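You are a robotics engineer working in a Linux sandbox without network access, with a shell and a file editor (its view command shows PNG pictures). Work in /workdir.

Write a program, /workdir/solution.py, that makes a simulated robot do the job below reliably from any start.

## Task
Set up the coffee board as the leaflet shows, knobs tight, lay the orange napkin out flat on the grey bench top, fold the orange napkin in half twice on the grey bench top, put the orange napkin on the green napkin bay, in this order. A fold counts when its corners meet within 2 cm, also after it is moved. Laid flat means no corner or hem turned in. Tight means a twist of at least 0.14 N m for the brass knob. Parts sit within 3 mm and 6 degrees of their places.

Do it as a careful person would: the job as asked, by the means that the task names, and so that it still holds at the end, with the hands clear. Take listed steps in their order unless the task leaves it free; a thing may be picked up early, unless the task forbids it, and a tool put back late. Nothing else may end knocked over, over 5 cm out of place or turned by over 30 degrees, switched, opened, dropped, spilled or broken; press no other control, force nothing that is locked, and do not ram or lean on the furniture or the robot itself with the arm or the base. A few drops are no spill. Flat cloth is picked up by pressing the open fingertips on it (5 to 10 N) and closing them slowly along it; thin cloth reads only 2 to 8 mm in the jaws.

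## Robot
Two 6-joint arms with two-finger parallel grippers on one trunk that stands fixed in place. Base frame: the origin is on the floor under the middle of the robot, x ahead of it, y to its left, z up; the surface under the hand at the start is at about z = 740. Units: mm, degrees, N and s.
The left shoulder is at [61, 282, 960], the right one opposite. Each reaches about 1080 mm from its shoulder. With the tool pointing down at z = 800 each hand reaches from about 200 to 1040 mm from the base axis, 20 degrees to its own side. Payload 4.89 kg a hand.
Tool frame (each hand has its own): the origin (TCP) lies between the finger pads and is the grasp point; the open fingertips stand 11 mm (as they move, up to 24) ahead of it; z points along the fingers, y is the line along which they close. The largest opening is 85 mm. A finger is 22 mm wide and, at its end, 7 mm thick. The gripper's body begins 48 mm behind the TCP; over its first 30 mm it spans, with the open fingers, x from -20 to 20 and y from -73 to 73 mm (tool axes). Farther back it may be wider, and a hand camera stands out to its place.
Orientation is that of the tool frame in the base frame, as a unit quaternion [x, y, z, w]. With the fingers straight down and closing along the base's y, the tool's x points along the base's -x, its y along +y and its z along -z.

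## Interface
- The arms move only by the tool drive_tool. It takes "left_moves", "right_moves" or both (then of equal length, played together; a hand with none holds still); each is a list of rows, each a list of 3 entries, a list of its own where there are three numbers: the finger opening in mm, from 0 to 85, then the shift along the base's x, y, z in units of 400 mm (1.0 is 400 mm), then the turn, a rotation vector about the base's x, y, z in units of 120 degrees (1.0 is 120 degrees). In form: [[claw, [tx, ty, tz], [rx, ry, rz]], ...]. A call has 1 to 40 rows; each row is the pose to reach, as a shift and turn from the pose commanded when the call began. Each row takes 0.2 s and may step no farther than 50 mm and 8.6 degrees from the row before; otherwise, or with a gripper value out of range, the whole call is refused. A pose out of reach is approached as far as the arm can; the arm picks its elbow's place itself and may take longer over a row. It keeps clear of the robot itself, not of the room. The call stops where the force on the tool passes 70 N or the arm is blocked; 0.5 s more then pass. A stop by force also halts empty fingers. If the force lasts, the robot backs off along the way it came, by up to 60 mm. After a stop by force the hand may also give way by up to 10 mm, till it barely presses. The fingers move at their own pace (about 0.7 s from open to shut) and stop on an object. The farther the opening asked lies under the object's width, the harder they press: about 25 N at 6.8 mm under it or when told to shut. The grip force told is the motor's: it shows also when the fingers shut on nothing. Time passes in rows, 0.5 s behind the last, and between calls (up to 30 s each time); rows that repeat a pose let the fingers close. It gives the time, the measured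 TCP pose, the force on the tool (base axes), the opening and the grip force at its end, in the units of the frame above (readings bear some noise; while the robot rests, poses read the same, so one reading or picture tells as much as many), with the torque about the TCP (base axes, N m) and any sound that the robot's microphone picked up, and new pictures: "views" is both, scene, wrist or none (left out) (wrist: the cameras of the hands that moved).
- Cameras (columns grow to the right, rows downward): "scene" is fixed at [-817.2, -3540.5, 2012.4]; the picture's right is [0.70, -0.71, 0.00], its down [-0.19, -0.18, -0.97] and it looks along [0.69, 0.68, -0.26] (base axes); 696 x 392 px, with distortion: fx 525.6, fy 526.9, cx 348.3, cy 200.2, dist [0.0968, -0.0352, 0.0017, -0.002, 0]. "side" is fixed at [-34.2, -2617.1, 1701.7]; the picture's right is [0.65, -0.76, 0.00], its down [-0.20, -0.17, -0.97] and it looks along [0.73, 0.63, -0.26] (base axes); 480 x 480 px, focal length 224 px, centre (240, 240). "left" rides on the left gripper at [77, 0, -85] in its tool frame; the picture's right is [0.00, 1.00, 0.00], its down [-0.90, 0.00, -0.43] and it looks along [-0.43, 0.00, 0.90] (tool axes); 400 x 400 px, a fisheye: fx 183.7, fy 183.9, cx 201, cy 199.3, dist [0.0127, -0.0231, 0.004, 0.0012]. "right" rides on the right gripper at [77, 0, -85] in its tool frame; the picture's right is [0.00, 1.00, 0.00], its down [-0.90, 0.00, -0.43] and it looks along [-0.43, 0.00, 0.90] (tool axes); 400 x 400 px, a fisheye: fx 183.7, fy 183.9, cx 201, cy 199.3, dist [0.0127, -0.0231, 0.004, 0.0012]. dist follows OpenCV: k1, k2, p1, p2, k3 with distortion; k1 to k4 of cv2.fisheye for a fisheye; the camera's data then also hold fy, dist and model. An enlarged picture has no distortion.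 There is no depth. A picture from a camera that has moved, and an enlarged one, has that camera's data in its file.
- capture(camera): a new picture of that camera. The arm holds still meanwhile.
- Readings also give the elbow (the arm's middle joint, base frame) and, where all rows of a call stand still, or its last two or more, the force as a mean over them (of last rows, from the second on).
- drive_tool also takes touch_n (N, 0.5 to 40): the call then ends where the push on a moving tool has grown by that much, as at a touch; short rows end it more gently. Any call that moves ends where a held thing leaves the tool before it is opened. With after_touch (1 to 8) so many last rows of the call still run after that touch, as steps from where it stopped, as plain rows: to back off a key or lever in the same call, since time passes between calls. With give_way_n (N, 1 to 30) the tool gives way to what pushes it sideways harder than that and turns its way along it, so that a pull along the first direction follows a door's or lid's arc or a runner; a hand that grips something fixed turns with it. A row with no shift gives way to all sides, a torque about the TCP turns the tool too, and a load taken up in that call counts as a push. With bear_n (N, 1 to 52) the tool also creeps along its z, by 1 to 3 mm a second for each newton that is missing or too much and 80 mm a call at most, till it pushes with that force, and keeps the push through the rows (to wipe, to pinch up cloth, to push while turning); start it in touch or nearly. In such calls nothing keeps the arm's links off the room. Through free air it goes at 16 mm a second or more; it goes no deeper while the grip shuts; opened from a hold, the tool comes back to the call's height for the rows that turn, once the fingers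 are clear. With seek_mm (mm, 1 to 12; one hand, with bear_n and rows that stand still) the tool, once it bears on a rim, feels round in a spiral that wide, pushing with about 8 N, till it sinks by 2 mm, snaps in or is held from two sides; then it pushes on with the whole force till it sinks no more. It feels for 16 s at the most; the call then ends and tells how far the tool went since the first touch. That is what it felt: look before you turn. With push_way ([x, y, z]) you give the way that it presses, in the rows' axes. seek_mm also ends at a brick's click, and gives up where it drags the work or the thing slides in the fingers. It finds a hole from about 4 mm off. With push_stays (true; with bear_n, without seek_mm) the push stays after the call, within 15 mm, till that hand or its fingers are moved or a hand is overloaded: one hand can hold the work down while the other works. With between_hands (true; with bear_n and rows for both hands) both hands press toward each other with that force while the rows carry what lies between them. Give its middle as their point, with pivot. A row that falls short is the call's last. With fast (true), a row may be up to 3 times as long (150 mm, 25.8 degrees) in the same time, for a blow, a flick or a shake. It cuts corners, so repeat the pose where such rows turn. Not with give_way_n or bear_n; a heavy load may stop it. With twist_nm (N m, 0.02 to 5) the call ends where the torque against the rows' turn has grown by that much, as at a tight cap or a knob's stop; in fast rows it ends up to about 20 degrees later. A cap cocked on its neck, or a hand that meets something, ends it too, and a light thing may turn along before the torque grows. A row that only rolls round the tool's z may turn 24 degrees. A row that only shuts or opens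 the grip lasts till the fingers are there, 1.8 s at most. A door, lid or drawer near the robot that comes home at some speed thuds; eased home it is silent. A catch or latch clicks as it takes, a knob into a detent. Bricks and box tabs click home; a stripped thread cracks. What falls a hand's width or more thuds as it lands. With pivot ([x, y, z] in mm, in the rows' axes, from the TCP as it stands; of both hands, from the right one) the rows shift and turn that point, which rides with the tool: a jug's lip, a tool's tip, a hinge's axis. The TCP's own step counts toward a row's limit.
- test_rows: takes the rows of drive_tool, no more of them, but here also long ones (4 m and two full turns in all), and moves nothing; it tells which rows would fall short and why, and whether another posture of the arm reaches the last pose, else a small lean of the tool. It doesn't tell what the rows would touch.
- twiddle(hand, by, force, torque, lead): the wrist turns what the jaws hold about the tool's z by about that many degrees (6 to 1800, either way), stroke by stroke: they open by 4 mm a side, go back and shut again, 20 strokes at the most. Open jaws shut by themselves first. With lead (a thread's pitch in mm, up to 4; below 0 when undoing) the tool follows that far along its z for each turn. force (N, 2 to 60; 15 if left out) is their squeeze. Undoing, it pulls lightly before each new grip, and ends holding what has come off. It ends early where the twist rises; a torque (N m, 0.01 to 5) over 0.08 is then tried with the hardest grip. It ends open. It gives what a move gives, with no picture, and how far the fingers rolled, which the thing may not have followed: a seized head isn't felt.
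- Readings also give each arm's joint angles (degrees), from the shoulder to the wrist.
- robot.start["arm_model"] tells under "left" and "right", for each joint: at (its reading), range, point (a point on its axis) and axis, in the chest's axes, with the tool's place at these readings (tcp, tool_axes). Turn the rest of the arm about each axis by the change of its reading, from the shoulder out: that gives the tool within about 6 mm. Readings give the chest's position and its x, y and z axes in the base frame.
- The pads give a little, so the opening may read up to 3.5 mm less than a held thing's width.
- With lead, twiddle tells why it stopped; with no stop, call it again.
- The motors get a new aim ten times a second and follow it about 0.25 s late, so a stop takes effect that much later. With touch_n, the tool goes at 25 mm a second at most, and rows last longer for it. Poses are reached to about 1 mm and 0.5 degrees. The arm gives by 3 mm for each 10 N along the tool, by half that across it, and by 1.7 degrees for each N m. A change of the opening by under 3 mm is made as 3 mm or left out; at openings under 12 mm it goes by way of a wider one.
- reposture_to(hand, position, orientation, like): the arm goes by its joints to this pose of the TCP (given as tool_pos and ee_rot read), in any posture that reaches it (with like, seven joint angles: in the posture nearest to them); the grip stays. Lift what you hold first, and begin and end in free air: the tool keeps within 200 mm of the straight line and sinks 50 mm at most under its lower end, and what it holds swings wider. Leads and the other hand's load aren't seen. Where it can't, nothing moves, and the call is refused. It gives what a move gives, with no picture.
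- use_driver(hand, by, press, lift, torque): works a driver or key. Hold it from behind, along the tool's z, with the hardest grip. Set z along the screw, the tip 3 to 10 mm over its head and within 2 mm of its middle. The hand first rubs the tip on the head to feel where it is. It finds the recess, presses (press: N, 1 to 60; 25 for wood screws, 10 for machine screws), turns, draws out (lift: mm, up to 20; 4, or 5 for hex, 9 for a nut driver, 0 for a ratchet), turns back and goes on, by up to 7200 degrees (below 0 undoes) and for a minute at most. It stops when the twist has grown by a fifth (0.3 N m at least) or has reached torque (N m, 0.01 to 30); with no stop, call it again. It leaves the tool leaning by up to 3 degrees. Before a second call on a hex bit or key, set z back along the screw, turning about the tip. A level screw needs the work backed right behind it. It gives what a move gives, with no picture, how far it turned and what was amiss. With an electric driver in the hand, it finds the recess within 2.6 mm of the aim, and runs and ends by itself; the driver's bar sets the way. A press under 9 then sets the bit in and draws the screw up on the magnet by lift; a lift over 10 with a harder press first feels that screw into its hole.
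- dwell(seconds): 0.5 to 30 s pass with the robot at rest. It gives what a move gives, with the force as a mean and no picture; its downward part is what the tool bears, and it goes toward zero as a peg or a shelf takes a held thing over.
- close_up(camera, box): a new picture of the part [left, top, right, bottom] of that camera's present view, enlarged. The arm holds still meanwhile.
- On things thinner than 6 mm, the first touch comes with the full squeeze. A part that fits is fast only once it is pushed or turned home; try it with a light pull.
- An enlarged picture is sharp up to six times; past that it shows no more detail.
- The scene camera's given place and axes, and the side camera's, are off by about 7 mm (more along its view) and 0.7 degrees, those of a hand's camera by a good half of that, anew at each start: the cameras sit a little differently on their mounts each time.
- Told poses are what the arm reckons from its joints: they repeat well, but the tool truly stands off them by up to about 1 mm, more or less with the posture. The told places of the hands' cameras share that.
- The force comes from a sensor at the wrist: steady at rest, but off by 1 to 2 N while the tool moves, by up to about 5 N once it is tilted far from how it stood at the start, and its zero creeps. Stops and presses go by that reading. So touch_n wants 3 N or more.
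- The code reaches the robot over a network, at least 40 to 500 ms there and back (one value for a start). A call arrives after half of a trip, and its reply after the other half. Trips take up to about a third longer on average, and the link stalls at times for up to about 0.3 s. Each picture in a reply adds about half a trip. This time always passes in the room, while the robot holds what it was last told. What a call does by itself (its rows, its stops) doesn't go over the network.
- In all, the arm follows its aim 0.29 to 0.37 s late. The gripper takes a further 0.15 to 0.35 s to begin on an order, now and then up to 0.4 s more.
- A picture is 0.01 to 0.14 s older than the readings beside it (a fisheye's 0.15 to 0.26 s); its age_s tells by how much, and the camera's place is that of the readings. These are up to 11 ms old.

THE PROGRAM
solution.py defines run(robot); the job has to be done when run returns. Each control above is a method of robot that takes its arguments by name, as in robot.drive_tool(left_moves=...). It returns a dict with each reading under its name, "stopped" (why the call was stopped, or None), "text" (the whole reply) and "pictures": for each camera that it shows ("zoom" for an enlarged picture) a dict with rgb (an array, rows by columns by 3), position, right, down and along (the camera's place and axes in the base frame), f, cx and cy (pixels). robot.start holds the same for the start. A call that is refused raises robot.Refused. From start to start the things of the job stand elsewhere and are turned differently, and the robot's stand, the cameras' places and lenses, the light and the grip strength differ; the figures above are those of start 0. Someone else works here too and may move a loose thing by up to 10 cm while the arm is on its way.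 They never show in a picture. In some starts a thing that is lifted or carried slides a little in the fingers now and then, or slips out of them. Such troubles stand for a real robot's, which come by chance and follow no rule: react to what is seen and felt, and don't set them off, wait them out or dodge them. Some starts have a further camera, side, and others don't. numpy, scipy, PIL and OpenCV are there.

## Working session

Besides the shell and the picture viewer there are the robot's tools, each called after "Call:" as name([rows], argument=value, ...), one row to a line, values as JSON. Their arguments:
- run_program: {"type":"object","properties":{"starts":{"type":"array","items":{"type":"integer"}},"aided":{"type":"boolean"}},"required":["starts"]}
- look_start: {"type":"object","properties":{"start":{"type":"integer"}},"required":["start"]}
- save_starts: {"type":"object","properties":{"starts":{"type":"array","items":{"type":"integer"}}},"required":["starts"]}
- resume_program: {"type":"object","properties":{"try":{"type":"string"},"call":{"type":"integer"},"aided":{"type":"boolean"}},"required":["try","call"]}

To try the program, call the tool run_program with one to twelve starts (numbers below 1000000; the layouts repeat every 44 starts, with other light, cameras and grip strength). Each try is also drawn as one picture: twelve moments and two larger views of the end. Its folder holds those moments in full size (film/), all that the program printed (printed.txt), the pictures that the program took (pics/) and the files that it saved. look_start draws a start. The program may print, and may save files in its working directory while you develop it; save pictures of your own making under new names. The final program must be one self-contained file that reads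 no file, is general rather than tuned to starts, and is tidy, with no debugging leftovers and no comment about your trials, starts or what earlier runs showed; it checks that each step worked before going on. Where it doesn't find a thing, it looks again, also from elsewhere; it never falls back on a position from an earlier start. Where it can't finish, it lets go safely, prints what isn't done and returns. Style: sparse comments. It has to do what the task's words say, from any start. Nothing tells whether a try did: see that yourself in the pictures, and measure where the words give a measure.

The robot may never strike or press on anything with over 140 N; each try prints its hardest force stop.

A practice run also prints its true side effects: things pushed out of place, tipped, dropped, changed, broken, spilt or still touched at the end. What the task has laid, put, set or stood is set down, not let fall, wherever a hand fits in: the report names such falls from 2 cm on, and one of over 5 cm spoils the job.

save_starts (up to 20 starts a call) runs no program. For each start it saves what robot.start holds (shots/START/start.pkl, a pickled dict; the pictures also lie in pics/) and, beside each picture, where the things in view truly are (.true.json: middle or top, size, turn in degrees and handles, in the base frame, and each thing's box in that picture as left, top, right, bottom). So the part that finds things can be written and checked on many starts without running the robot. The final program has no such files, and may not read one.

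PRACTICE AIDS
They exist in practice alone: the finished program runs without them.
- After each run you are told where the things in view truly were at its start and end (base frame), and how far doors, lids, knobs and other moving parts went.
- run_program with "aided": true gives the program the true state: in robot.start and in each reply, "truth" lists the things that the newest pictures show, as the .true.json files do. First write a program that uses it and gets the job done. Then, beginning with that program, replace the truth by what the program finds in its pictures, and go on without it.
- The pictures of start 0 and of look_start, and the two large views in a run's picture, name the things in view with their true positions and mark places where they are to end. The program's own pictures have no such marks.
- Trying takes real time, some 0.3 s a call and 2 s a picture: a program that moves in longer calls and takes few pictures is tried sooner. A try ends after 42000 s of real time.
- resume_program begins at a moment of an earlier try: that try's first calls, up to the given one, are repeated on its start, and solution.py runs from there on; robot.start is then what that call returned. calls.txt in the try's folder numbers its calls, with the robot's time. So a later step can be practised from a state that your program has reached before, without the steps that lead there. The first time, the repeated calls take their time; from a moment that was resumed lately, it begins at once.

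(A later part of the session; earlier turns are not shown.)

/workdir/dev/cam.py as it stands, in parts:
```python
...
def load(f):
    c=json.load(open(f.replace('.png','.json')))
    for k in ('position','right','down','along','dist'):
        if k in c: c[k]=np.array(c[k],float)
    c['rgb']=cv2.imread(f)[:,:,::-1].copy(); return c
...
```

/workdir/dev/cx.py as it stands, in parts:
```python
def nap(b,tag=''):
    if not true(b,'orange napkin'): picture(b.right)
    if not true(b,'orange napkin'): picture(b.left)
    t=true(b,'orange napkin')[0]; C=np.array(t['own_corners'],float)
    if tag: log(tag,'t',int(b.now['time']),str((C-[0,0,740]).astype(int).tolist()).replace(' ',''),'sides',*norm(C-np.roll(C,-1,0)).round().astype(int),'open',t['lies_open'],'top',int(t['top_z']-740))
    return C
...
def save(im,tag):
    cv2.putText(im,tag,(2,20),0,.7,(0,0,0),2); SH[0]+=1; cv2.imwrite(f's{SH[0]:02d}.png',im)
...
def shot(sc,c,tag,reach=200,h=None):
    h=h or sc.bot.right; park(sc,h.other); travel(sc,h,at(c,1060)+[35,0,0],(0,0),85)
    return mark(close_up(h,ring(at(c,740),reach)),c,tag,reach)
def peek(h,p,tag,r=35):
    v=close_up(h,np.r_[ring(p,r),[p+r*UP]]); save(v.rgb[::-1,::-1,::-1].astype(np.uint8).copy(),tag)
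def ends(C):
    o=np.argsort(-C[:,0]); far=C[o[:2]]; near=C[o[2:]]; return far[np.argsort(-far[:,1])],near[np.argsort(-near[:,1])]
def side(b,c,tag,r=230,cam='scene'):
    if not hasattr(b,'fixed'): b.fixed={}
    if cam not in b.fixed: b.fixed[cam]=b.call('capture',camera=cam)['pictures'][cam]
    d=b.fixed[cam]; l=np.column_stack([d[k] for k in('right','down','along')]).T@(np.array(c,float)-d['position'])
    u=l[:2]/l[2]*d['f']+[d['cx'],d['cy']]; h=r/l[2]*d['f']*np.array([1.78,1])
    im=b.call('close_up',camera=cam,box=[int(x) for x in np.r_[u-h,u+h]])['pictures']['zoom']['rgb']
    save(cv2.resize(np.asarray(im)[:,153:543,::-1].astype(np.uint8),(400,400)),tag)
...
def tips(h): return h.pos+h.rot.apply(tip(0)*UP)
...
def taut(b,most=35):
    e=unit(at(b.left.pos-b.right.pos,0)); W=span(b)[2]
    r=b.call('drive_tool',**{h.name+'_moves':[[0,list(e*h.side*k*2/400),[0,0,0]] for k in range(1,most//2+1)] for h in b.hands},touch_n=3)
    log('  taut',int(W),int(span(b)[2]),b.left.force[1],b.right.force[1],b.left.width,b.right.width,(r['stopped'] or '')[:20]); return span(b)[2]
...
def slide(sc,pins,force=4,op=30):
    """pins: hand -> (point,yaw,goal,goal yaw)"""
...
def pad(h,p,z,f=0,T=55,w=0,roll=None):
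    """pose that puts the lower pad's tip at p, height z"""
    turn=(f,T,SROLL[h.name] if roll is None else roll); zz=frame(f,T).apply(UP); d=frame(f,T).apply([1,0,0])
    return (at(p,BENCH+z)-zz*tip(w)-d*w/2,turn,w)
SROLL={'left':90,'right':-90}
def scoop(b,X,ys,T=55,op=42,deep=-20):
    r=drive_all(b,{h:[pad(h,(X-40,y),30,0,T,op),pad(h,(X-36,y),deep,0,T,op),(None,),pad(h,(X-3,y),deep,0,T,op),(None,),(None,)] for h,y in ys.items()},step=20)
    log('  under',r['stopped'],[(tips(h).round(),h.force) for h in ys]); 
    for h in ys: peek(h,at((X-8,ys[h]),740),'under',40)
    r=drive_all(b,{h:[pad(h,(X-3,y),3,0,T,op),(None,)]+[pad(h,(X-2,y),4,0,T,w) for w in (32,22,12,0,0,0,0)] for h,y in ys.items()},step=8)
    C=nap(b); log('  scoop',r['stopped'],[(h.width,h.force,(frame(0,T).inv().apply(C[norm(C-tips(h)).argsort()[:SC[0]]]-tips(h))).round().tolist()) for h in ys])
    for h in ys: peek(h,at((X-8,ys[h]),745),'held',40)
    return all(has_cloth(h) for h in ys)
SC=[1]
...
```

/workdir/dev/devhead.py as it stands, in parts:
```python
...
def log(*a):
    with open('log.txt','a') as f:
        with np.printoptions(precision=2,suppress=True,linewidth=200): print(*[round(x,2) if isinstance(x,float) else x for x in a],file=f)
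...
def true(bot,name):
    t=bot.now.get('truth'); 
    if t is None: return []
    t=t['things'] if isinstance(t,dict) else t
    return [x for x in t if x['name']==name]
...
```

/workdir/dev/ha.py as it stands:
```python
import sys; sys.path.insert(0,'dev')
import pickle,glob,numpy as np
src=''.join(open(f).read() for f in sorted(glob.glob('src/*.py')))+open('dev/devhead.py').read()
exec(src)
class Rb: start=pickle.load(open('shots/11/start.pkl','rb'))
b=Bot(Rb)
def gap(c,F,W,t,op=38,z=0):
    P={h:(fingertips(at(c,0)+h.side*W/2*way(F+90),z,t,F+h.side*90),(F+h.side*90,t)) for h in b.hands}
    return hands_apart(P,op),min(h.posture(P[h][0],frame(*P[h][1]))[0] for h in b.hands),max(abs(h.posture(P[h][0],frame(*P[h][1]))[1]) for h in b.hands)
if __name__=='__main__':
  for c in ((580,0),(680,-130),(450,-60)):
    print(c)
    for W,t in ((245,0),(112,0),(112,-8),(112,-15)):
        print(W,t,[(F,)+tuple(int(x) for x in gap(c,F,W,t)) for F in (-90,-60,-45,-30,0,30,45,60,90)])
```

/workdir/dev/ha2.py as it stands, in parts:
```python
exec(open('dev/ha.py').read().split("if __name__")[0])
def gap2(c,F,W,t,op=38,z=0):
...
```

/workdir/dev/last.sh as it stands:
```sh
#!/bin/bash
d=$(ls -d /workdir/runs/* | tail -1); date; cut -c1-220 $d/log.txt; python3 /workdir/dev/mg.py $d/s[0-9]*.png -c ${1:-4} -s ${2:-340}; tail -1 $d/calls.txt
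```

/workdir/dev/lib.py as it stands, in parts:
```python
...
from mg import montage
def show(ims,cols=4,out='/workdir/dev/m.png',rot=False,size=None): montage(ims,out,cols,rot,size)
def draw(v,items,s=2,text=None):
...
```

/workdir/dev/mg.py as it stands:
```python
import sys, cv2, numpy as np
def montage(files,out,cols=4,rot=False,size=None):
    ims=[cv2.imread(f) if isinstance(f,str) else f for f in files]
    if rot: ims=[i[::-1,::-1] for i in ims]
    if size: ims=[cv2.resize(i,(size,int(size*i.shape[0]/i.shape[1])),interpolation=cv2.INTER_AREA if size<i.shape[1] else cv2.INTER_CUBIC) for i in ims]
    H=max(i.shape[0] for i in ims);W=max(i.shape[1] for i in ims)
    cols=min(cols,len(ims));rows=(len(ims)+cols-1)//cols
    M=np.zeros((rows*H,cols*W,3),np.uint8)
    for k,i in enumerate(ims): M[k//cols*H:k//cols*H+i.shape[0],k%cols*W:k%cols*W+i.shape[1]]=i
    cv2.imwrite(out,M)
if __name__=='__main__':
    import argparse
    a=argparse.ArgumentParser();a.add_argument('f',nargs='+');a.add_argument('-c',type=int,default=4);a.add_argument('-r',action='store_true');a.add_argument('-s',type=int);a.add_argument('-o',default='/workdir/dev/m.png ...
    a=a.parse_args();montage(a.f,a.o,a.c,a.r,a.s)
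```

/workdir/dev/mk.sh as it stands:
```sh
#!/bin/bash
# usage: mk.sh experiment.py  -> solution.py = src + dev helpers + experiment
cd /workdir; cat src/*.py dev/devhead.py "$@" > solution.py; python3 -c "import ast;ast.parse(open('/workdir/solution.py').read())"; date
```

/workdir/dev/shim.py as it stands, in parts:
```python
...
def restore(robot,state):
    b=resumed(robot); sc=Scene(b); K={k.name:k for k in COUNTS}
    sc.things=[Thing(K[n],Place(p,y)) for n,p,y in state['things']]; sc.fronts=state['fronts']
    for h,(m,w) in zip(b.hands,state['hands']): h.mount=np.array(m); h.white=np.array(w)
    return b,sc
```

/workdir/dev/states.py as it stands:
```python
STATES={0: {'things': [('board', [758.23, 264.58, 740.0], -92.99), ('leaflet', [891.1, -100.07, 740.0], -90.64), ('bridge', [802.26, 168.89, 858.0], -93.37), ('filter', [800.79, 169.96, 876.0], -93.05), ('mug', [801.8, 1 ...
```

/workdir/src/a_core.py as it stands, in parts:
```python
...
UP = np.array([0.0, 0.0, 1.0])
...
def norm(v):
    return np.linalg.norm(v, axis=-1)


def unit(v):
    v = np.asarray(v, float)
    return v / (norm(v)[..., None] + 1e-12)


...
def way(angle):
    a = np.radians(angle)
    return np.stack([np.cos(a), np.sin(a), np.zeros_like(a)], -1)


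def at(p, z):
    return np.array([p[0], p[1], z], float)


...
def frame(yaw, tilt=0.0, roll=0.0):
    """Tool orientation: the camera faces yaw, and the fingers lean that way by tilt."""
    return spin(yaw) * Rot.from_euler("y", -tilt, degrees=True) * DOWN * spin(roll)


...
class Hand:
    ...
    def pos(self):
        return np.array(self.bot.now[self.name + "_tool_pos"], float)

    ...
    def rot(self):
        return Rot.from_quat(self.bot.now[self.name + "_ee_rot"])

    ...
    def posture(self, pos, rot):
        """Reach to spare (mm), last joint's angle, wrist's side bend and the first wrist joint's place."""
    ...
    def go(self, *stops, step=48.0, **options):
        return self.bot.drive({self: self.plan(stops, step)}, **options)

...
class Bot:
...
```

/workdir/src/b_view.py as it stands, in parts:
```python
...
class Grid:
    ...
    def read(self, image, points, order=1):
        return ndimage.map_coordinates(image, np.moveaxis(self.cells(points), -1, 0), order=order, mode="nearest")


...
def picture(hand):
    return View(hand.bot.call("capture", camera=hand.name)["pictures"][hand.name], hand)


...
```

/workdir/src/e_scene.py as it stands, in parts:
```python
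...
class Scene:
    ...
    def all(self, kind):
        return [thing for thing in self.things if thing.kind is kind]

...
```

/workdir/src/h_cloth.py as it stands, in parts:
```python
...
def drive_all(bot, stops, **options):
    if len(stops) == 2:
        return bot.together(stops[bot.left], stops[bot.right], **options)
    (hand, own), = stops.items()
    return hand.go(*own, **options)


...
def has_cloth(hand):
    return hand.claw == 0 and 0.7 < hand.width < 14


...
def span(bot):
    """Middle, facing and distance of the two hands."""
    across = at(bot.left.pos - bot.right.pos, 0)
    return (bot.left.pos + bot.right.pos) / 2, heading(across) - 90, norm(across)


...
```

```bash
cd /workdir; cat $(ls -d runs/* | tail -1)/log.txt
```

```text
425 -40 T25:...... T35:...... T45:...... T55:.bbbb. T70:bbbbb.
425 40 T25:...... T35:...... T45:..bb.. T55:bbbbb. T70:bbbbr.
425 130 T25:...... T35:...... T45:..bbb. T55:bbbbbb T70:bbbrbb
425 220 T25:...... T35:..bbb. T45:.bbbbb T55:bbbbbb T70:bbbbbb
425 310 T25:.bbbb. T35:bbbbbr T45:bbbbbr T55:bbbbbb T70:rbbbbb
left hand would fall short: row 1, 2 (row 1: the arm would meet the robot's body; short by 62.0 mm and 36.0 degrees; another posture of the arm reaches the last pose)
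left hand would fall short: row 1, 2 (row 1: the arm would meet the robot's body; short by 4.0 mm and 2.0 degrees; no clear posture reaches the last pose from here; it does with the tool turned by [-8.0, 29.0, 0.0] degrees about the base axes)
left hand would fall short: row 2 (row 2: the arm would meet the robot's body; short by 104.0 mm and 0.0 degrees; no clear posture reaches the last pose from here; it does with the tool turned by [-4.0, 3.0, -14.0] degrees about the base axes)
```

```bash
cd /workdir; cat > dev/p1.py <<'E'
def run(robot):
    b=Bot(robot); L,R=b.hands; R.go(((430,-570,1010),)); D=[]; rng=np.random.default_rng(int(L.pos[0]*10))
    for f0 in (-90,-45,0,50):
        L.go(((560,100,950),(f0,20,90 if f0>-60 else -90 if 0 else 90)))
        for k in range(110):
            f=f0+rng.uniform(-24,24); T=rng.uniform(25,80); X=rng.choice([395,410,410,460,510]); y=rng.uniform(-200,330); z=rng.choice([-30,-30,10,120,260])
            p,turn,_=pad(L,(X,y),z,f,T,42,90)
            rows=[[42,list((q-L.pos)/400),list((frame(*turn)*L.rot.inv()).as_rotvec(degrees=True)/120)] for q in (p*[0,1,1]+[560,0,60],p)]
            t=robot.test_rows(left_moves=rows)['text']; D.append((p,turn,t))
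    _pickle.dump(D,open('probe.pkl','wb'))
E
dev/mk.sh dev/cx.py dev/p1.py
```

```text
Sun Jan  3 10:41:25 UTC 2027
```

Call:
run_program(starts=[11,12])

```text
start 11: the program ran to its end; ended at 256 s after 446 calls; force stops 0; side effects: none; picture: runs/040_start11/film.png
truly, at the start (base frame, mm): coffee board middle [710.0, 403.0, 753.0], turned -92.0 degrees; stand bridge middle [789.0, -297.0, 745.0], turned -67.0 degrees; coffee dripper middle [494.0, 313.0, 771.0], turned 4.0 degrees; stand post middle [875.0, -75.0, 811.0], turned -75.0 degrees; stand post middle [889.0, -129.0, 811.0], turned -75.0 degrees; mesh filter middle [532.0, 417.0, 762.0], turned -110.0 degrees; enamel mug middle [517.0, 558.0, 770.0], turned 144.0 degrees; sugar pot middle [578.0, 654.0, 760.0], turned 146.0 degrees; milk pot middle [482.0, 159.0, 767.0], turned -42.0 degrees; small water glass middle [560.0, 229.0, 771.0], turned -94.0 degrees; sugar pot lid middle [557.0, 745.0, 752.0], turned 114.0 degrees; brass knob middle [766.0, 54.0, 748.0], turned 0.0 degrees; brass knob middle [632.0, -79.0, 748.0], turned -6.0 degrees; orange napkin middle [561.0, -20.0, 757.0], its own corners [[672.0, 48.0, 741.0], [658.0, -9.0, 741.0], [432.0, -57.0, 741.0], [542.0, -39.0, 767.0]], 27% lying open; grey bench top top [780.0, 200.0, 740.0], turned -90.0 degrees; green napkin bay top [714.0, 500.0, 748.0], turned -92.0 degrees
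truly, at the end (base frame, mm): coffee board middle [710.0, 403.0, 753.0], turned -92.0 degrees; stand bridge middle [789.0, -297.0, 745.0], turned -67.0 degrees; coffee dripper middle [494.0, 313.0, 771.0], turned 4.0 degrees; stand post middle [875.0, -75.0, 811.0], turned -75.0 degrees; stand post middle [889.0, -129.0, 811.0], turned -75.0 degrees; mesh filter middle [532.0, 417.0, 762.0], turned -110.0 degrees; enamel mug middle [517.0, 558.0, 770.0], turned 144.0 degrees; sugar pot middle [578.0, 654.0, 760.0], turned 146.0 degrees; milk pot middle [482.0, 159.0, 767.0], turned -42.0 degrees; small water glass middle [560.0, 229.0, 771.0], turned -94.0 degrees; sugar pot lid middle [557.0, 745.0, 752.0], turned 114.0 degrees; brass knob middle [766.0, 54.0, 748.0], turned 0.0 degrees; brass knob middle [632.0, -79.0, 748.0], turned -6.0 degrees; orange napkin middle [561.0, -20.0, 757.0], its own corners [[672.0, 48.0, 741.0], [658.0, -9.0, 741.0], [432.0, -57.0, 741.0], [542.0, -39.0, 767.0]], 27% lying open; grey bench top top [780.0, 200.0, 740.0], turned -90.0 degrees; green napkin bay top [714.0, 500.0, 748.0], turned -92.0 degrees

start 12: the program ran to its end; ended at 185 s after 446 calls; force stops 0; side effects: none; picture: runs/040_start12/film.png
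truly, at the start (base frame, mm): coffee board middle [772.0, 204.0, 753.0], turned -91.0 degrees; stand bridge middle [820.0, -140.0, 745.0], turned -94.0 degrees; coffee dripper middle [534.0, 46.0, 771.0], turned -97.0 degrees; stand post middle [756.0, -257.0, 811.0], turned -94.0 degrees; stand post middle [752.0, -313.0, 811.0], turned -94.0 degrees; mesh filter middle [584.0, 253.0, 762.0], turned 43.0 degrees; enamel mug middle [665.0, 514.0, 770.0], turned -66.0 degrees; sugar pot middle [593.0, 391.0, 760.0], turned 53.0 degrees; milk pot middle [622.0, 27.0, 767.0], turned -154.0 degrees; small water glass middle [556.0, -110.0, 771.0], turned -96.0 degrees; sugar pot lid middle [523.0, 486.0, 752.0], turned 157.0 degrees; brass knob middle [863.0, -424.0, 748.0], turned -99.0 degrees; brass knob middle [712.0, -396.0, 748.0], turned 100.0 degrees; orange napkin middle [657.0, -128.0, 756.0], its own corners [[752.0, -43.0, 741.0], [737.0, -99.0, 740.0], [572.0, -187.0, 741.0], [577.0, -107.0, 773.0]], 30% lying open; grey bench top top [830.0, 0.0, 740.0], turned -90.0 degrees; green napkin bay top [774.0, 302.0, 748.0], turned -91.0 degrees
truly, at the end (base frame, mm): coffee board middle [772.0, 204.0, 753.0], turned -91.0 degrees; stand bridge middle [820.0, -140.0, 745.0], turned -94.0 degrees; coffee dripper middle [534.0, 46.0, 771.0], turned -97.0 degrees; stand post middle [756.0, -257.0, 811.0], turned -94.0 degrees; stand post middle [752.0, -313.0, 811.0], turned -94.0 degrees; mesh filter middle [584.0, 253.0, 762.0], turned 43.0 degrees; enamel mug middle [665.0, 514.0, 770.0], turned -66.0 degrees; sugar pot middle [593.0, 391.0, 760.0], turned 53.0 degrees; milk pot middle [622.0, 27.0, 767.0], turned -154.0 degrees; small water glass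 middle [556.0, -110.0, 771.0], turned -96.0 degrees; sugar pot lid middle [523.0, 486.0, 752.0], turned 157.0 degrees; brass knob middle [863.0, -424.0, 748.0], turned -99.0 degrees; brass knob middle [712.0, -396.0, 748.0], turned 100.0 degrees; orange napkin middle [657.0, -128.0, 756.0], its own corners [[752.0, -43.0, 741.0], [737.0, -99.0, 740.0], [572.0, -187.0, 741.0], [577.0, -107.0, 773.0]], 30% lying open; grey bench top top [830.0, 0.0, 740.0], turned -90.0 degrees; green napkin bay top [774.0, 302.0, 748.0], turned -91.0 degrees
```

```bash
cd /workdir; cat > dev/pf.py <<'E'
exec(open('dev/ha.py').read().split("def gap")[0])
import re,collections
D=sum([pickle.load(open(f,'rb')) for f in glob.glob('runs/040*/probe.pkl')],[])
print(collections.Counter(re.sub(r'[-\d.]+','',t.split(';')[0])[:90] for _,_,t in D).most_common(9))
L=b.left; F=[]
for p,turn,t in D:
    if 'row 1' in t: continue
    rot=frame(*turn); s,roll,bend,j=L.posture(p,rot); w=p-rot.apply(L.length*UP)
    F.append((('body' in t),('short' in t),s,roll,bend,*j,*w,*p))
F=np.array(F); np.save('dev/F.npy',F); print(len(F),F[:,0].sum(),F[:,1].sum())
import matplotlib; matplotlib.use('Agg'); import matplotlib.pyplot as P
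f,a=P.subplots(1,3,figsize=(15,5)); c=np.where(F[:,0]>0,'r',np.where(F[:,1]>0,'b','g'))
a[0].scatter(F[:,2],F[:,7],c=c,s=8); a[0].set_xlim(-100,250); a[1].scatter(F[:,9],F[:,8],c=c,s=8); a[2].scatter(F[:,6],F[:,5],c=c,s=8); P.savefig('dev/m.png',dpi=80)
E
python3 dev/pf.py
```

```text
[('every row is in reach', 579), ("left hand would fall short: row  (row : the arm would meet the robot's body", 135), ('left hand would fall short: row ,  (row : joint  at its end ( is at the shoulder)', 119), ('left hand would fall short: row  (row : joint  at its end ( is at the shoulder)', 28), ("left hand would fall short: row ,  (row : the arm would meet the robot's body", 12), ('left hand would fall short: row  (row : the arm would meet the other arm', 5), ('left hand would fall short: row ,  (row : the arm is stretched', 2)]
743 134.0 164.0Traceback (most recent call last):
  File "/workdir/dev/pf.py", line 11, in <module>
    import matplotlib; matplotlib.use('Agg'); import matplotlib.pyplot as P
    ^^^^^^^^^^^^^^^^^
ModuleNotFoundError: No module named 'matplotlib'
```

View /workdir/dev/m.png

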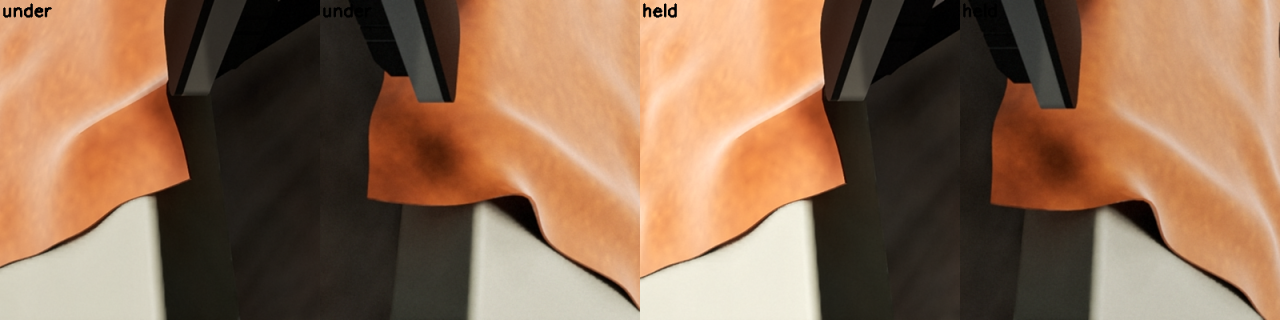

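```bash
cd /workdir; sed -i '/matplotlib/,$d' dev/pf.py; cat >> dev/pf.py <<'E'
G=F[(F[:,0]>0)|(F[:,1]==0)]; y=G[:,0]>0
def best(v):
    ts=np.sort(v); e=[((v<t)!=y).sum() for t in ts]; k=np.argmin(e); return e[k],round(ts[k])
print('stretch',best(G[:,2]),'jx',best(G[:,5]),'wx',best(G[:,8]))
R=[]
for a in np.linspace(0,1,5):
  pt=G[:,5:8]*a+G[:,8:11]*(1-a)
  for cx in range(-100,101,40):
    for cy in range(0,440,40):
      for cz in (None,500,700,800,960):
        R.append((best(norm(pt[:,:2]-[cx,cy]) if cz is None else norm(pt-[cx,cy,cz])),a,cx,cy,cz or 0))
print(sorted(R)[:6])
o=np.argsort(G[:,2]); 
for lo in range(-60,200,20):
    m=(G[:,2]>=lo)&(G[:,2]<lo+20); print(lo,m.sum(),y[m].sum(),G[m&y][:4,5:11].round().tolist() if lo>60 else '')
print([t[:130] for _,_,t in D if 'at its end' in t and 'row 1' not in t][:3]); print(F[(F[:,1]>0)&(F[:,0]==0)][:8,2:8].round())
E
python3 dev/pf.py 2>&1 | tail -32
```

```text
[('every row is in reach', 579), ("left hand would fall short: row  (row : the arm would meet the robot's body", 135), ('left hand would fall short: row ,  (row : joint  at its end ( is at the shoulder)', 119), ('left hand would fall short: row  (row : joint  at its end ( is at the shoulder)', 28), ("left hand would fall short: row ,  (row : the arm would meet the robot's body", 12), ('left hand would fall short: row  (row : the arm would meet the other arm', 5), ('left hand would fall short: row ,  (row : the arm is stretched', 2)]
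743 134.0 164.0
stretch (np.int64(104), -54) jx (np.int64(99), 207) wx (np.int64(109), 207)
[((np.int64(61), 407), np.float64(1.0), -100, 200, 700), ((np.int64(64), 412), np.float64(1.0), -100, 240, 700), ((np.int64(65), 376), np.float64(1.0), -60, 200, 700), ((np.int64(67), 357), np.float64(1.0), -60, 240, 700), ((np.int64(67), 395), np.float64(0.75), -100, 240, 700), ((np.int64(68), 393), np.float64(1.0), -100, 200, 800)]
-60 16 4 
-40 24 4 
-20 31 4 
0 32 7 
20 31 2 
40 28 7 
60 36 4 
80 54 12 [[275.0, 232.0, 799.0, 231.0, 92.0, 880.0], [286.0, 250.0, 817.0, 263.0, 100.0, 887.0], [255.0, 194.0, 849.0, 203.0, 50.0, 916.0], [251.0, 226.0, 805.0, 204.0, 82.0, 877.0]]
100 38 8 [[299.0, 227.0, 816.0, 264.0, 82.0, 894.0], [279.0, 214.0, 805.0, 222.0, 83.0, 893.0], [292.0, 216.0, 811.0, 257.0, 68.0, 880.0], [255.0, 181.0, 812.0, 210.0, 23.0, 846.0]]
120 55 6 [[261.0, 215.0, 744.0, 185.0, 101.0, 840.0], [243.0, 218.0, 724.0, 170.0, 98.0, 816.0], [258.0, 155.0, 809.0, 183.0, 31.0, 893.0], [303.0, 163.0, 871.0, 262.0, 11.0, 814.0]]
140 44 6 [[278.0, 165.0, 797.0, 215.0, 33.0, 877.0], [268.0, 260.0, 693.0, 212.0, 134.0, 788.0], [332.0, 235.0, 1156.0, 322.0, 80.0, 1094.0], [240.0, 181.0, 722.0, 166.0, 57.0, 806.0]]
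160 42 5 [[286.0, 144.0, 767.0, 215.0, 21.0, 854.0], [258.0, 90.0, 836.0, 191.0, -60.0, 870.0], [244.0, 151.0, 729.0, 168.0, 24.0, 808.0], [368.0, -113.0, 1174.0, 294.0, -253.0, 1120.0]]
180 48 4 [[279.0, 155.0, 710.0, 195.0, 46.0, 805.0], [258.0, 89.0, 791.0, 187.0, -53.0, 843.0], [309.0, 88.0, 900.0, 247.0, -52.0, 834.0], [250.0, 158.0, 698.0, 158.0, 57.0, 794.0]]
['left hand would fall short: row 2 (row 2: joint 6 at its end (1 is at the shoulder); short by 104.0 mm and 0.0 degrees; no clear p', 'left hand would fall short: row 2 (row 2: joint 4 at its end (1 is at the shoulder); short by 141.0 mm and 0.0 degrees; no clear p', 'left hand would fall short: row 2 (row 2: joint 4 at its end (1 is at the shoulder); short by 53.0 mm and 0.0 degrees; another pos']
[[-8.500e+01 -1.640e+02 -6.500e+01  1.800e+02  4.820e+02  1.011e+03]
 [ 5.000e+00  1.300e+02 -6.700e+01  8.000e+01  4.340e+02  7.260e+02]
 [ 2.800e+01  1.070e+02 -3.300e+01  2.060e+02  4.040e+02  7.480e+02]
 [ 1.000e+00  1.340e+02 -6.700e+01  1.050e+02  4.610e+02  7.370e+02]
 [ 4.800e+01  1.110e+02 -4.800e+01  2.060e+02  4.220e+02  7.230e+02]
 [-5.300e+01 -1.790e+02 -3.100e+01  2.230e+02  4.870e+02  9.490e+02]
 [ 5.000e+01  9.400e+01 -1.200e+01  2.010e+02  3.790e+02  7.220e+02]
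 [ 5.000e+01  1.070e+02 -3.700e+01  2.300e+02  3.930e+02  7.390e+02]]
```

```bash
cd /workdir; cat > dev/pf2.py <<'E'
exec(open('dev/ha.py').read().split("def gap")[0])
D=sum([pickle.load(open(f,'rb')) for f in glob.glob('runs/040*/probe.pkl')],[])
for lo,hi in ((-115,-60),(25,80)):
  print('yaw',lo,hi)
  for p,turn,t in sorted(D,key=lambda d:d[0][1]):
    q=p+frame(*turn).apply([0,0,22])
    if lo<turn[0]<hi and q[0]<445 and p[2]<800 and turn[1]>42:
        print(f"y{q[1]:.0f} f{turn[0]:.0f} T{turn[1]:.0f}",'ok' if 'every' in t else 'BODY' if 'body' in t else t[t.find('(row')+7:][:8]+('!' if 'row 1' in t else ''),end=' | ')
  print()
E
python3 dev/pf2.py; python3 - <<'E'
import json,collections
for n in range(44):
    T={t['name']:t for f in ('left','right','scene') for t in json.load(open(f'/workdir/shots/{n}/pics/000_{f}.true.json'))['things']}
    print(n,int(T['grey bench top']['top'][0]-355),[int(v) for v in T['coffee board']['centre'][:2]],[int(v) for v in T['post holder']['centre'][:2]] if 'post holder' in T else '',end=' | ')
E
```

```text
yaw -115 -60
y-197 f-84 T55 ok | y-189 f-108 T62 ok | y-186 f-95 T56 ok | y-169 f-76 T53 ok | y-142 f-98 T71 ok | y-136 f-95 T77 ok | y-126 f-82 T66 ok | y-120 f-107 T50 ok | y-115 f-98 T66 ok | y-103 f-83 T74 ok | y-89 f-67 T77 ok | y-83 f-89 T54 ok | y-68 f-75 T63 ok | y-57 f-81 T45 ok | y-43 f-73 T49 ok | y-33 f-90 T43 ok | y-21 f-67 T75 ok | y-15 f-61 T46 ok | y-18 f-77 T62 ok | y15 f-92 T57 ok | y22 f-72 T67 ok | y57 f-81 T56 ok | y81 f-79 T71 ok | y109 f-108 T43  joint 6! | y105 f-95 T56  joint 6! | y106 f-67 T77 BODY | y107 f-96 T72  joint 6! | y125 f-66 T47 ok | y130 f-68 T70 BODY | y140 f-108 T78  joint 6! | y147 f-61 T70 BODY | y170 f-98 T57  joint 6! | y184 f-75 T60  joint 6! | y226 f-76 T70  joint 6! | y232 f-107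 T58  joint 6! | y247 f-108 T53  joint 6! | y247 f-104 T66  joint 6! | y265 f-73 T48  joint 6! | y266 f-94 T54  joint 6! | y263 f-91 T78  joint 6! | y275 f-103 T67  joint 6! | y280 f-74 T75  joint 6! | y283 f-81 T73  joint 6! | y293 f-62 T42  joint 6 | y302 f-65 T46  joint 6! | y303 f-95 T53  joint 6! | y303 f-77 T56  joint 6! | y303 f-111 T69  joint 6! | y325 f-113 T74  joint 6! | 
yaw 25 80
y-175 f63 T72  joint 3! | y-178 f72 T47 ok | y-170 f26 T47  the arm | y-165 f27 T57  the arm | y-128 f61 T42 ok | y-107 f74 T73  joint 3! | y-111 f46 T75 BODY | y-111 f54 T46 ok | y-101 f73 T66 ok | y-105 f34 T49 ok | y-93 f55 T70 BODY | y-97 f43 T45 ok | y-78 f72 T70 ok | y-78 f39 T77 BODY | y-75 f66 T49 ok | y-79 f27 T57 ok | y-56 f72 T52 ok | y-49 f69 T62 ok | y-41 f33 T54 ok | y-39 f31 T68 ok | y-14 f65 T79 BODY | y-18 f44 T46 ok | y12 f51 T53 ok | y17 f63 T71 BODY | y12 f36 T48 ok | y29 f70 T80 BODY | y25 f65 T48 ok | y48 f63 T54 ok | y50 f53 T70 BODY | y43 f33 T44 ok | y52 f31 T49 ok | y66 f35 T50 ok | y97 f64 T77 BODY | y95 f58 T59 ok | y98 f48 T73 BODY | y102 f56 T50 ok | y118 f65 T46 ok | y125 f53 T61 ok | y135 f66 T73 BODY | y137 f51 T55 ok | y143 f50 T76 BODY | y138 f29 T64 BODY | y154 f43 T67 ok | y157 f36 T67 BODY | y155 f27 T51 ok | y172 f63 T72 BODY | y178 f50 T68 ok | y188 f55 T53 ok | y196 f55 T50 ok | y201 f63 T65 BODY | y221 f57 T71 BODY | y229 f26 T78 BODY | y251 f48 T78 BODY | y255 f60 T50 ok | y250 f27 T48 ok | y263 f44 T61 BODY | y277 f40 T46 ok | y287 f61 T71 ok | y288 f49 T65 ok | y318 f44 T52 BODY | y328 f47 T69 BODY | y326 f31 T59 BODY | y336 f68 T65 ok | y330 f32 T71 BODY | y335 f62 T49 ok | y330 f27 T45 BODY | 
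0 475 [759, 265]  | 1 425 [694, 332]  | 2 475 [751, 244]  | 3 425 [706, 348]  | 4 525 [783, 249]  | 5 475 [752, 283]  | 6 475 [744, 375]  | 7 425 [715, 449]  | 8 425 [703, 230]  | 9 475 [761, 381]  | 10 475 [754, 394]  | 11 425 [710, 403]  | 12 475 [772, 204]  | 13 425 [723, 221]  | 14 425 [711, 326]  | 15 475 [766, 414]  | 16 425 [718, 345]  | 17 425 [698, 369]  | 18 425 [702, 273]  | 19 425 [693, 238]  | 20 475 [749, 391]  | 21 425 [696, 433]  | 22 425 [723, 378]  | 23 425 [714, 397]  | 24 475 [749, 267]  | 25 425 [705, 390]  | 26 425 [717, 333]  | 27 425 [700, 322]  | 28 425 [717, 329]  | 29 425 [702, 349]  | 30 425 [692, 470]  | 31 425 [695, 392]  | 32 425 [717, 242]  | 33 425 [717, 220]  | 34 425 [690, 350]  | 35 425 [722, 315]  | 36 475 [763, 410]  | 37 475 [750, 401]  | 38 425 [696, 296]  | 39 425 [708, 427]  | 40 425 [720, 391]  | 41 425 [704, 417]  | 42 425 [710, 339]  | 43 425 [707, 360]  | 
```

```bash
cd /workdir
python3 - <<'E'
s=open('dev/cx.py').read()
s=s[:s.index('def scoop(')]+'''SC=[1]
def scoop(b,X,ys,f=-55,T=52,op=46,deep=-34,roll=None):
    x=X-2.5-11*abs(np.sin(np.radians(f))); P=lambda h,dx,z,w=op:pad(h,(x+dx,ys[h]),z,f,T,w,roll)
    r=drive_all(b,{h:[P(h,-45,30),P(h,-45,deep),(None,),P(h,0,deep),(None,),(None,)] for h in ys},step=20)
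    log('  under',r['stopped'],[(tips(h).round(),h.force) for h in ys]); 
    for h in ys: peek(h,at((X-12,ys[h]),735),'under',40)
    r=drive_all(b,{h:[P(h,0,3),(None,)]+[P(h,dx,5,w) for dx,w in ((2,34),(4,22),(5,12),(5,0),(5,0),(5,0),(5,0))] for h in ys},step=8)
    C=nap(b); log('  scoop',r['stopped'],[(h.width,h.force,(frame(f,T).inv().apply(C[norm(C-tips(h)).argsort()[:SC[0]]]-tips(h))).round().tolist()) for h in ys])
    for h in ys: peek(h,at((X-12,ys[h]),748),'held',40)
    return all(has_cloth(h) for h in ys)
def pair(b,stops,W,f=-55,step=30,**o):
    """stops: (middle,height,tilt[,yaw])"""
    return drive_all(b,{h:[pad(h,at(s[0],0)+h.side*W/2*way(90),s[1],(s+(f,))[3],s[2]) for s in stops] for h in b.hands},step=step,**o)
'''
open('dev/cx.py','w').write(s)
E
cat > dev/c10.py <<'E'
def run(robot):
    b,sc=restore(robot,STATES[11]); L,R=b.hands; X=425; yc=-60; c=np.array([X+130,yc,740.]); f=-55; T=52
    C=nap(b,'start'); far,near=ends(C)
    slide(sc,{h:(p+[55,-h.side*30,0],0,at([X-21+55,p[1]-h.side*30-70],740),0) for h,p in zip(b.hands,near)})
    C=nap(b,'slid'); far,near=ends(C)
    ys={L:near[0,1]-14,R:near[1,1]+2}
    drive_all(b,{h:[pad(h,(X,y),90,f/2,25,46,SROLL[h.name]/2),pad(h,(X-55,y),40,f,T,46)] for h,y in ys.items()})
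    if not scoop(b,X,ys): return
    side(b,(470,yc,770),'held',150)
    y=np.mean(list(ys.values())); W=ys[L]-ys[R]
    pair(b,[((X+20,y),60,50)],W); W+=-span(b)[2]+taut(b)-4
    pair(b,[((X+80,y),180,40),((X+110,y),275,35),((X-40,y),275,35),((X-45,y),215,35),((X-45,y),215,35)],W); C=nap(b,'hang'); side(b,(420,yc,840),'hang',170)
    pair(b,[((X+20,y),205,35),((X+100,y),160,35),((X+150,y),115,35),((X+150,y),115,35)],W,step=25); C=nap(b,'laid'); side(b,(500,yc,800),'laid',150)
    low=np.argsort(C[:,2])[:2]; over=np.hypot(X-C[low,0],740-C[low,2]).mean(); log('over',over)
    dx=over-21
    pair(b,[((X+150+dx,y),115,35),((X+150+dx,y),115,35)],W,step=10); C=nap(b,'pulled')
    for h in b.hands: save(picture(h).rgb[:,:,::-1].astype(np.uint8).copy(),'hand')
    pair(b,[((X+110,y),115,40),((X+50,y),80,45),((X+50,y),80,45)],W,step=25); C=nap(b,'half'); y+=C[low,1].mean()-(C[:,1].sum()-C[low,1].sum())/2
    pair(b,[((X+10,y),40,T),((X-7,y),12,T),((X-7,y),12,T)],W,step=15); nap(b,'placed'); side(b,(470,yc,770),'placed',130)
    drive_all(b,{h:[pad(h,(X-7,y+h.side*W/2),12,f,T,16)]*4+[pad(h,(X-42,y+h.side*W/2+10),16,f,T,16),pad(h,(X-55,y+h.side*W/2+10),50,f,T,16)] for h in b.hands},step=8); nap(b,'free'); side(b,(470,yc,770),'out',130)
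    drive_all(b,{h:[(h.pos+80*UP,(0,0,0))] for h in b.hands}); shot(sc,(X+60,yc,740),'fold1',170)
E
dev/mk.sh dev/shim.py dev/states.py dev/cx.py dev/c10.py
```

```text
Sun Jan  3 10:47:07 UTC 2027
```

Call:
resume_program(try="024_start11", call=345, aided=true)

```text
start 11: the program ran to its end; ended at 1182 s after 14 calls; force stops 0; side effects: cof napkin is still touched; picture: runs/041_start11/film.png
truly, at the start (base frame, mm): coffee board middle [710.0, 403.0, 753.0], turned -92.0 degrees; stand bridge middle [789.0, -297.0, 745.0], turned -67.0 degrees; coffee dripper middle [494.0, 313.0, 771.0], turned 4.0 degrees; stand post middle [875.0, -75.0, 811.0], turned -75.0 degrees; stand post middle [889.0, -129.0, 811.0], turned -75.0 degrees; mesh filter middle [532.0, 417.0, 762.0], turned -110.0 degrees; enamel mug middle [517.0, 558.0, 770.0], turned 144.0 degrees; sugar pot middle [578.0, 654.0, 760.0], turned 146.0 degrees; milk pot middle [482.0, 159.0, 767.0], turned -42.0 degrees; small water glass middle [560.0, 229.0, 771.0], turned -94.0 degrees; sugar pot lid middle [557.0, 745.0, 752.0], turned 114.0 degrees; brass knob middle [766.0, 54.0, 748.0], turned 0.0 degrees; brass knob middle [632.0, -79.0, 748.0], turned -6.0 degrees; orange napkin middle [561.0, -20.0, 757.0], its own corners [[672.0, 48.0, 741.0], [658.0, -9.0, 741.0], [432.0, -57.0, 741.0], [542.0, -39.0, 767.0]], 27% lying open; grey bench top top [780.0, 200.0, 740.0], turned -90.0 degrees; green napkin bay top [714.0, 500.0, 748.0], turned -92.0 degrees
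truly, at the end (base frame, mm): coffee board middle [707.0, 403.0, 753.0], turned -93.0 degrees; stand bridge middle [751.0, 308.0, 863.0], turned 88.0 degrees; coffee dripper middle [751.0, 309.0, 887.0], turned 76.0 degrees; stand post middle [749.0, 252.0, 813.0], turned -94.0 degrees; mesh filter middle [752.0, 309.0, 898.0], turned -52.0 degrees; enamel mug middle [740.0, 309.0, 778.0], turned -93.0 degrees; sugar pot middle [648.0, 375.0, 768.0], turned 145.0 degrees; milk pot middle [645.0, 310.0, 775.0], turned -14.0 degrees; small water glass middle [642.0, 248.0, 779.0], turned -36.0 degrees; sugar pot lid middle [648.0, 375.0, 793.0], turned 36.0 degrees; orange napkin middle [530.0, -64.0, 742.0], its own corners [[433.0, 71.0, 748.0], [649.0, 40.0, 764.0], [641.0, -208.0, 752.0], [401.0, -184.0, 740.0]], 87% lying open; grey bench top top [780.0, 200.0, 740.0], turned -90.0 degrees; green napkin bay top [712.0, 501.0, 748.0], turned -93.0 degrees
```

```bash
cd /workdir; dev/last.sh 5 320; grep -h -i "reach\|blocked" $(ls -d runs/* | tail -1)/trace.txt | cut -c1-400 | head -5
```

```text
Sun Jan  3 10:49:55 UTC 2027
start t 1150 [[463,139,1],[708,107,19],[699,-143,12],[469,-119,1]] sides 248 250 232 258 open 0.89 top 21
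  slide [array([0.4, 1.7, 4.8]), array([1.2, 2.5, 3.9])] None
slid t 1167 [[406,77,1],[649,40,24],[641,-208,12],[407,-180,-14]] sides 247 248 237 257 open 0.87 top 24
  under None [(array([378.,  50., 760.]), array([-0.8,  0.6, -0.2])), (array([ 378., -192.,  755.]), array([-0.1,  0.4,  2. ]))]
  scoop None [(0.0, array([-0.5,  0.5, -0.3]), [[-4.0, 16.0, -1.0]]), (0.0, array([ 0.3, -0.1,  1.8]), [[7.0, -18.0, -1.0]])]
359 1181.9 s close_up
7 t=1174.6 rt=36 drive_tool {} left [366.8, 65.9, 775.4] w=46.4 F=[-0.8, 0.6, -0.2] right [366.8, -175.7, 770.1] w=46.4 F=[-0.1, 0.4, 2.0]  ["left hand out of reach, approached as far as the arm can: row 3 (row 3: the arm would meet the robot's body; short by 6.0 mm and 0.0 degrees)"]
```

View /workdir/dev/m.png

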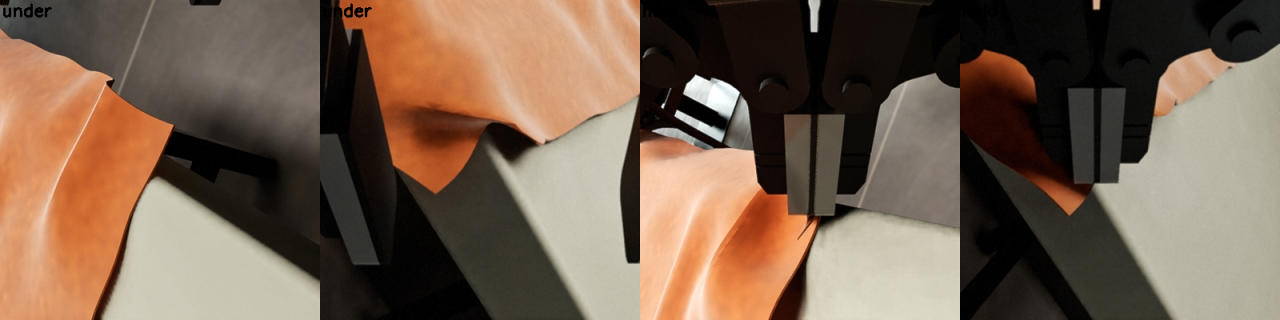

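```bash
cd /workdir; ls runs/041_start11/film | head -20; python3 - <<'E'
import cv2
im=cv2.imread('runs/041_start11/film.png'); print(im.shape)
h=im.shape[0]; cv2.imwrite('dev/m.png',cv2.resize(im[int(h*0.55):],None,fx=0.7,fy=0.7))
E
```

```text
00_1149s.png
01_1149s.png
02_1149s.png
03_1149s.png
04_1149s.png
05_1149s.png
06_1182s.png
07_1182s.png
08_1182s.png
09_1182s.png
10_1182s.png
11_1182s.png
(1000, 1280, 3)
```

View /workdir/dev/m.png

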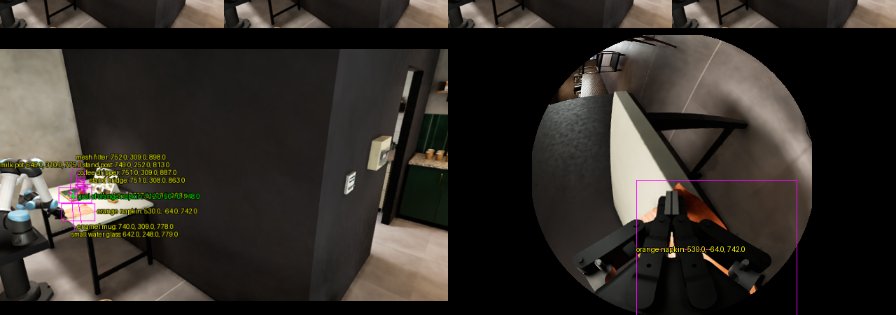

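```bash
cd /workdir; python3 - <<'E'
import cv2,numpy as np
a=cv2.imread('runs/041_start11/film/11_1182s.png'); print(a.shape); h,w=a.shape[:2]
a=cv2.resize(a[int(h*.35):,:int(w*.3)],(600,700),interpolation=cv2.INTER_CUBIC)
b=cv2.imread('start0/pics/000_side.png'); b=cv2.resize(b[170:380,20:200],(600,700),interpolation=cv2.INTER_CUBIC)
cv2.imwrite('dev/m.png',np.clip(np.hstack([a,b])**0.7*5.5,0,255).astype(np.uint8))
E
```

```text
(400, 640, 3)
```

View /workdir/dev/m.png

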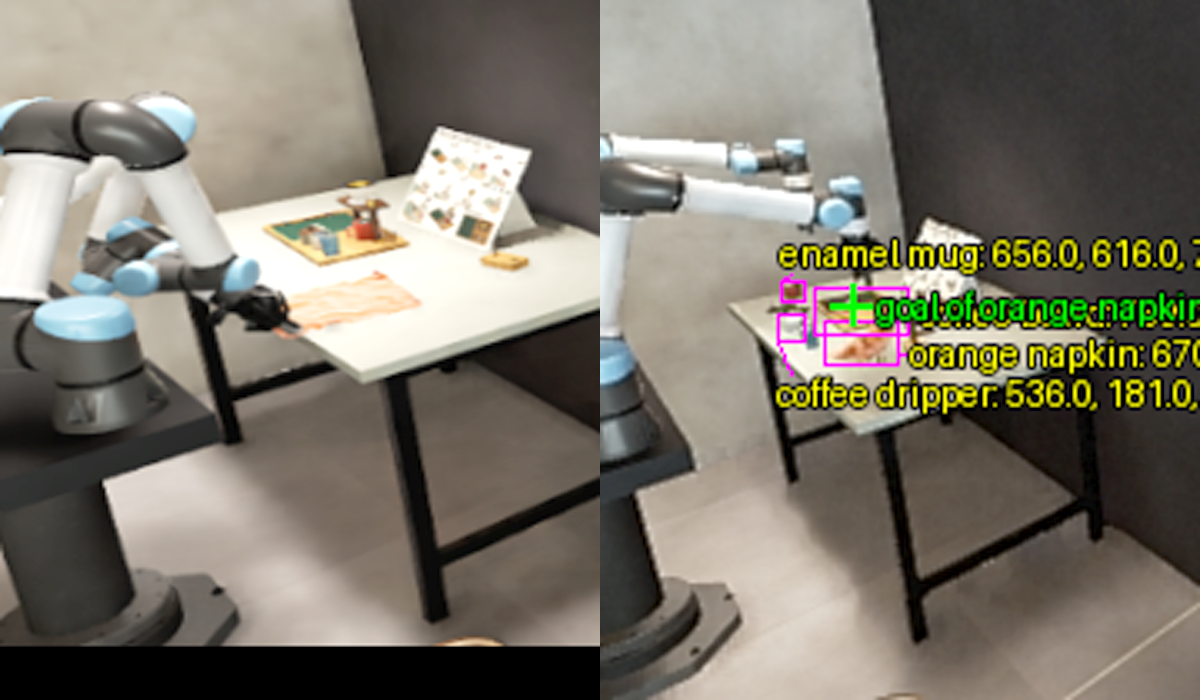

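```bash
cd /workdir; cat > dev/pf3.py <<'E'
exec(open('dev/ha.py').read().split("def gap")[0])
D=sum([pickle.load(open(f,'rb')) for f in glob.glob('runs/040*/probe.pkl')],[])
L=b.left
def parts(h,p,rot):
    z=rot.apply(UP); j=h.posture(p,rot)[3]; w=p-h.length*z; ahead=unit(at(j-h.base,0)); across=np.cross(UP,ahead); link=unit(np.cross(z,across)); k=w-h.link*link
    e=unit(k-j)
    return np.array([j,k,k-50*link,w,w-50*z,p+rot.apply([77,0,-100])])
P=[];Y=[]
for p,turn,t in D:
    if 'row 1' in t or ('short' in t and 'body' not in t): continue
    P.append(parts(L,p,frame(*turn))); Y.append('body' in t)
P=np.array(P);Y=np.array(Y); low=P[:,0,2]<1000
print(len(Y),Y.sum(),Y[low].sum())
def gap(v,P):
    d=np.stack([np.maximum(P[...,0]-v[0],0),np.maximum(np.maximum(P[...,2]-v[1],v[2]-P[...,2]),0)],-1)
    return (norm(d)-v[3:9]).min(-1)
def loss(v): g=gap(v,P[low]); return np.logaddexp(0,np.where(Y[low],g,-g)/6).clip(0,3).sum()
r=optimize.differential_evolution(loss,[(120,280),(770,830),(600,780)]+[(0,110)]*6,seed=1,maxiter=150,tol=1e-4)
g=gap(r.x,P); bad=(g<0)!=Y; print(r.x.round(),r.fun,bad[low].sum())
for k in np.nonzero(bad)[0][:24]: print(Y[k],int(g[k]),P[k,[0,1,3,5]].round().astype(int).tolist())
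E
python3 dev/pf3.py
```

```text
713 134 117
[137. 795. 780. 107.  72.  29.  87.  82.  74.] 78.80787537874753 34
True 8 [[203, 451, 889], [231, 320, 889], [310, 336, 949], [435, 241, 912]]
True 171 [[118, 475, 1073], [210, 378, 1073], [282, 446, 1083], [434, 403, 1049]]
True 22 [[166, 480, 921], [232, 364, 921], [318, 413, 935], [432, 398, 821]]
True 8 [[146, 440, 910], [177, 309, 910], [259, 328, 963], [379, 347, 856]]
True 112 [[179, 454, 1010], [215, 325, 1010], [282, 344, 1082], [418, 264, 1049]]
True 1 [[258, 342, 761], [209, 217, 761], [254, 200, 848], [397, 160, 784]]
True 7 [[299, 227, 816], [214, 122, 816], [264, 82, 894], [395, 55, 804]]
True 4 [[283, 284, 808], [213, 169, 808], [266, 137, 886], [398, 100, 801]]
True 74 [[70, 430, 976], [163, 334, 976], [233, 401, 1001], [379, 384, 935]]
True 1 [[303, 68, 844], [192, -8, 844], [206, -28, 941], [363, -47, 908]]
True 39 [[100, 439, 941], [159, 319, 941], [225, 351, 1009], [371, 349, 939]]
False -7 [[259, 3, 860], [138, -55, 860], [179, -140, 894], [281, -34, 827]]
True 8 [[175, 453, 904], [212, 325, 904], [298, 350, 949], [383, 411, 827]]
True 196 [[112, 430, 1098], [138, 299, 1098], [198, 311, 1177], [305, 395, 1091]]
False -6 [[213, 379, 860], [179, 250, 860], [256, 229, 921], [324, 331, 815]]
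True 257 [[350, -46, 1158], [236, -117, 1158], [284, -194, 1116], [329, -48, 1064]]
True 10 [[309, 88, 900], [202, 7, 900], [247, -52, 834], [277, 102, 800]]
False -2 [[290, 248, 701], [210, 141, 701], [256, 106, 782], [321, 251, 755]]
True 269 [[373, 142, 1174], [284, 42, 1174], [350, -17, 1129], [344, 133, 1070]]
False -3 [[272, 316, 731], [213, 195, 731], [247, 179, 824], [321, 319, 795]]
True 231 [[332, 235, 1156], [257, 124, 1156], [322, 80, 1094], [298, 235, 1055]]
True 22 [[303, 163, 871], [205, 71, 871], [262, 11, 814], [271, 166, 769]]
True 4 [[286, 276, 774], [214, 163, 774], [285, 118, 828], [330, 264, 775]]
True 259 [[368, -113, 1174], [252, -180, 1174], [294, -253, 1120], [331, -105, 1066]]
```

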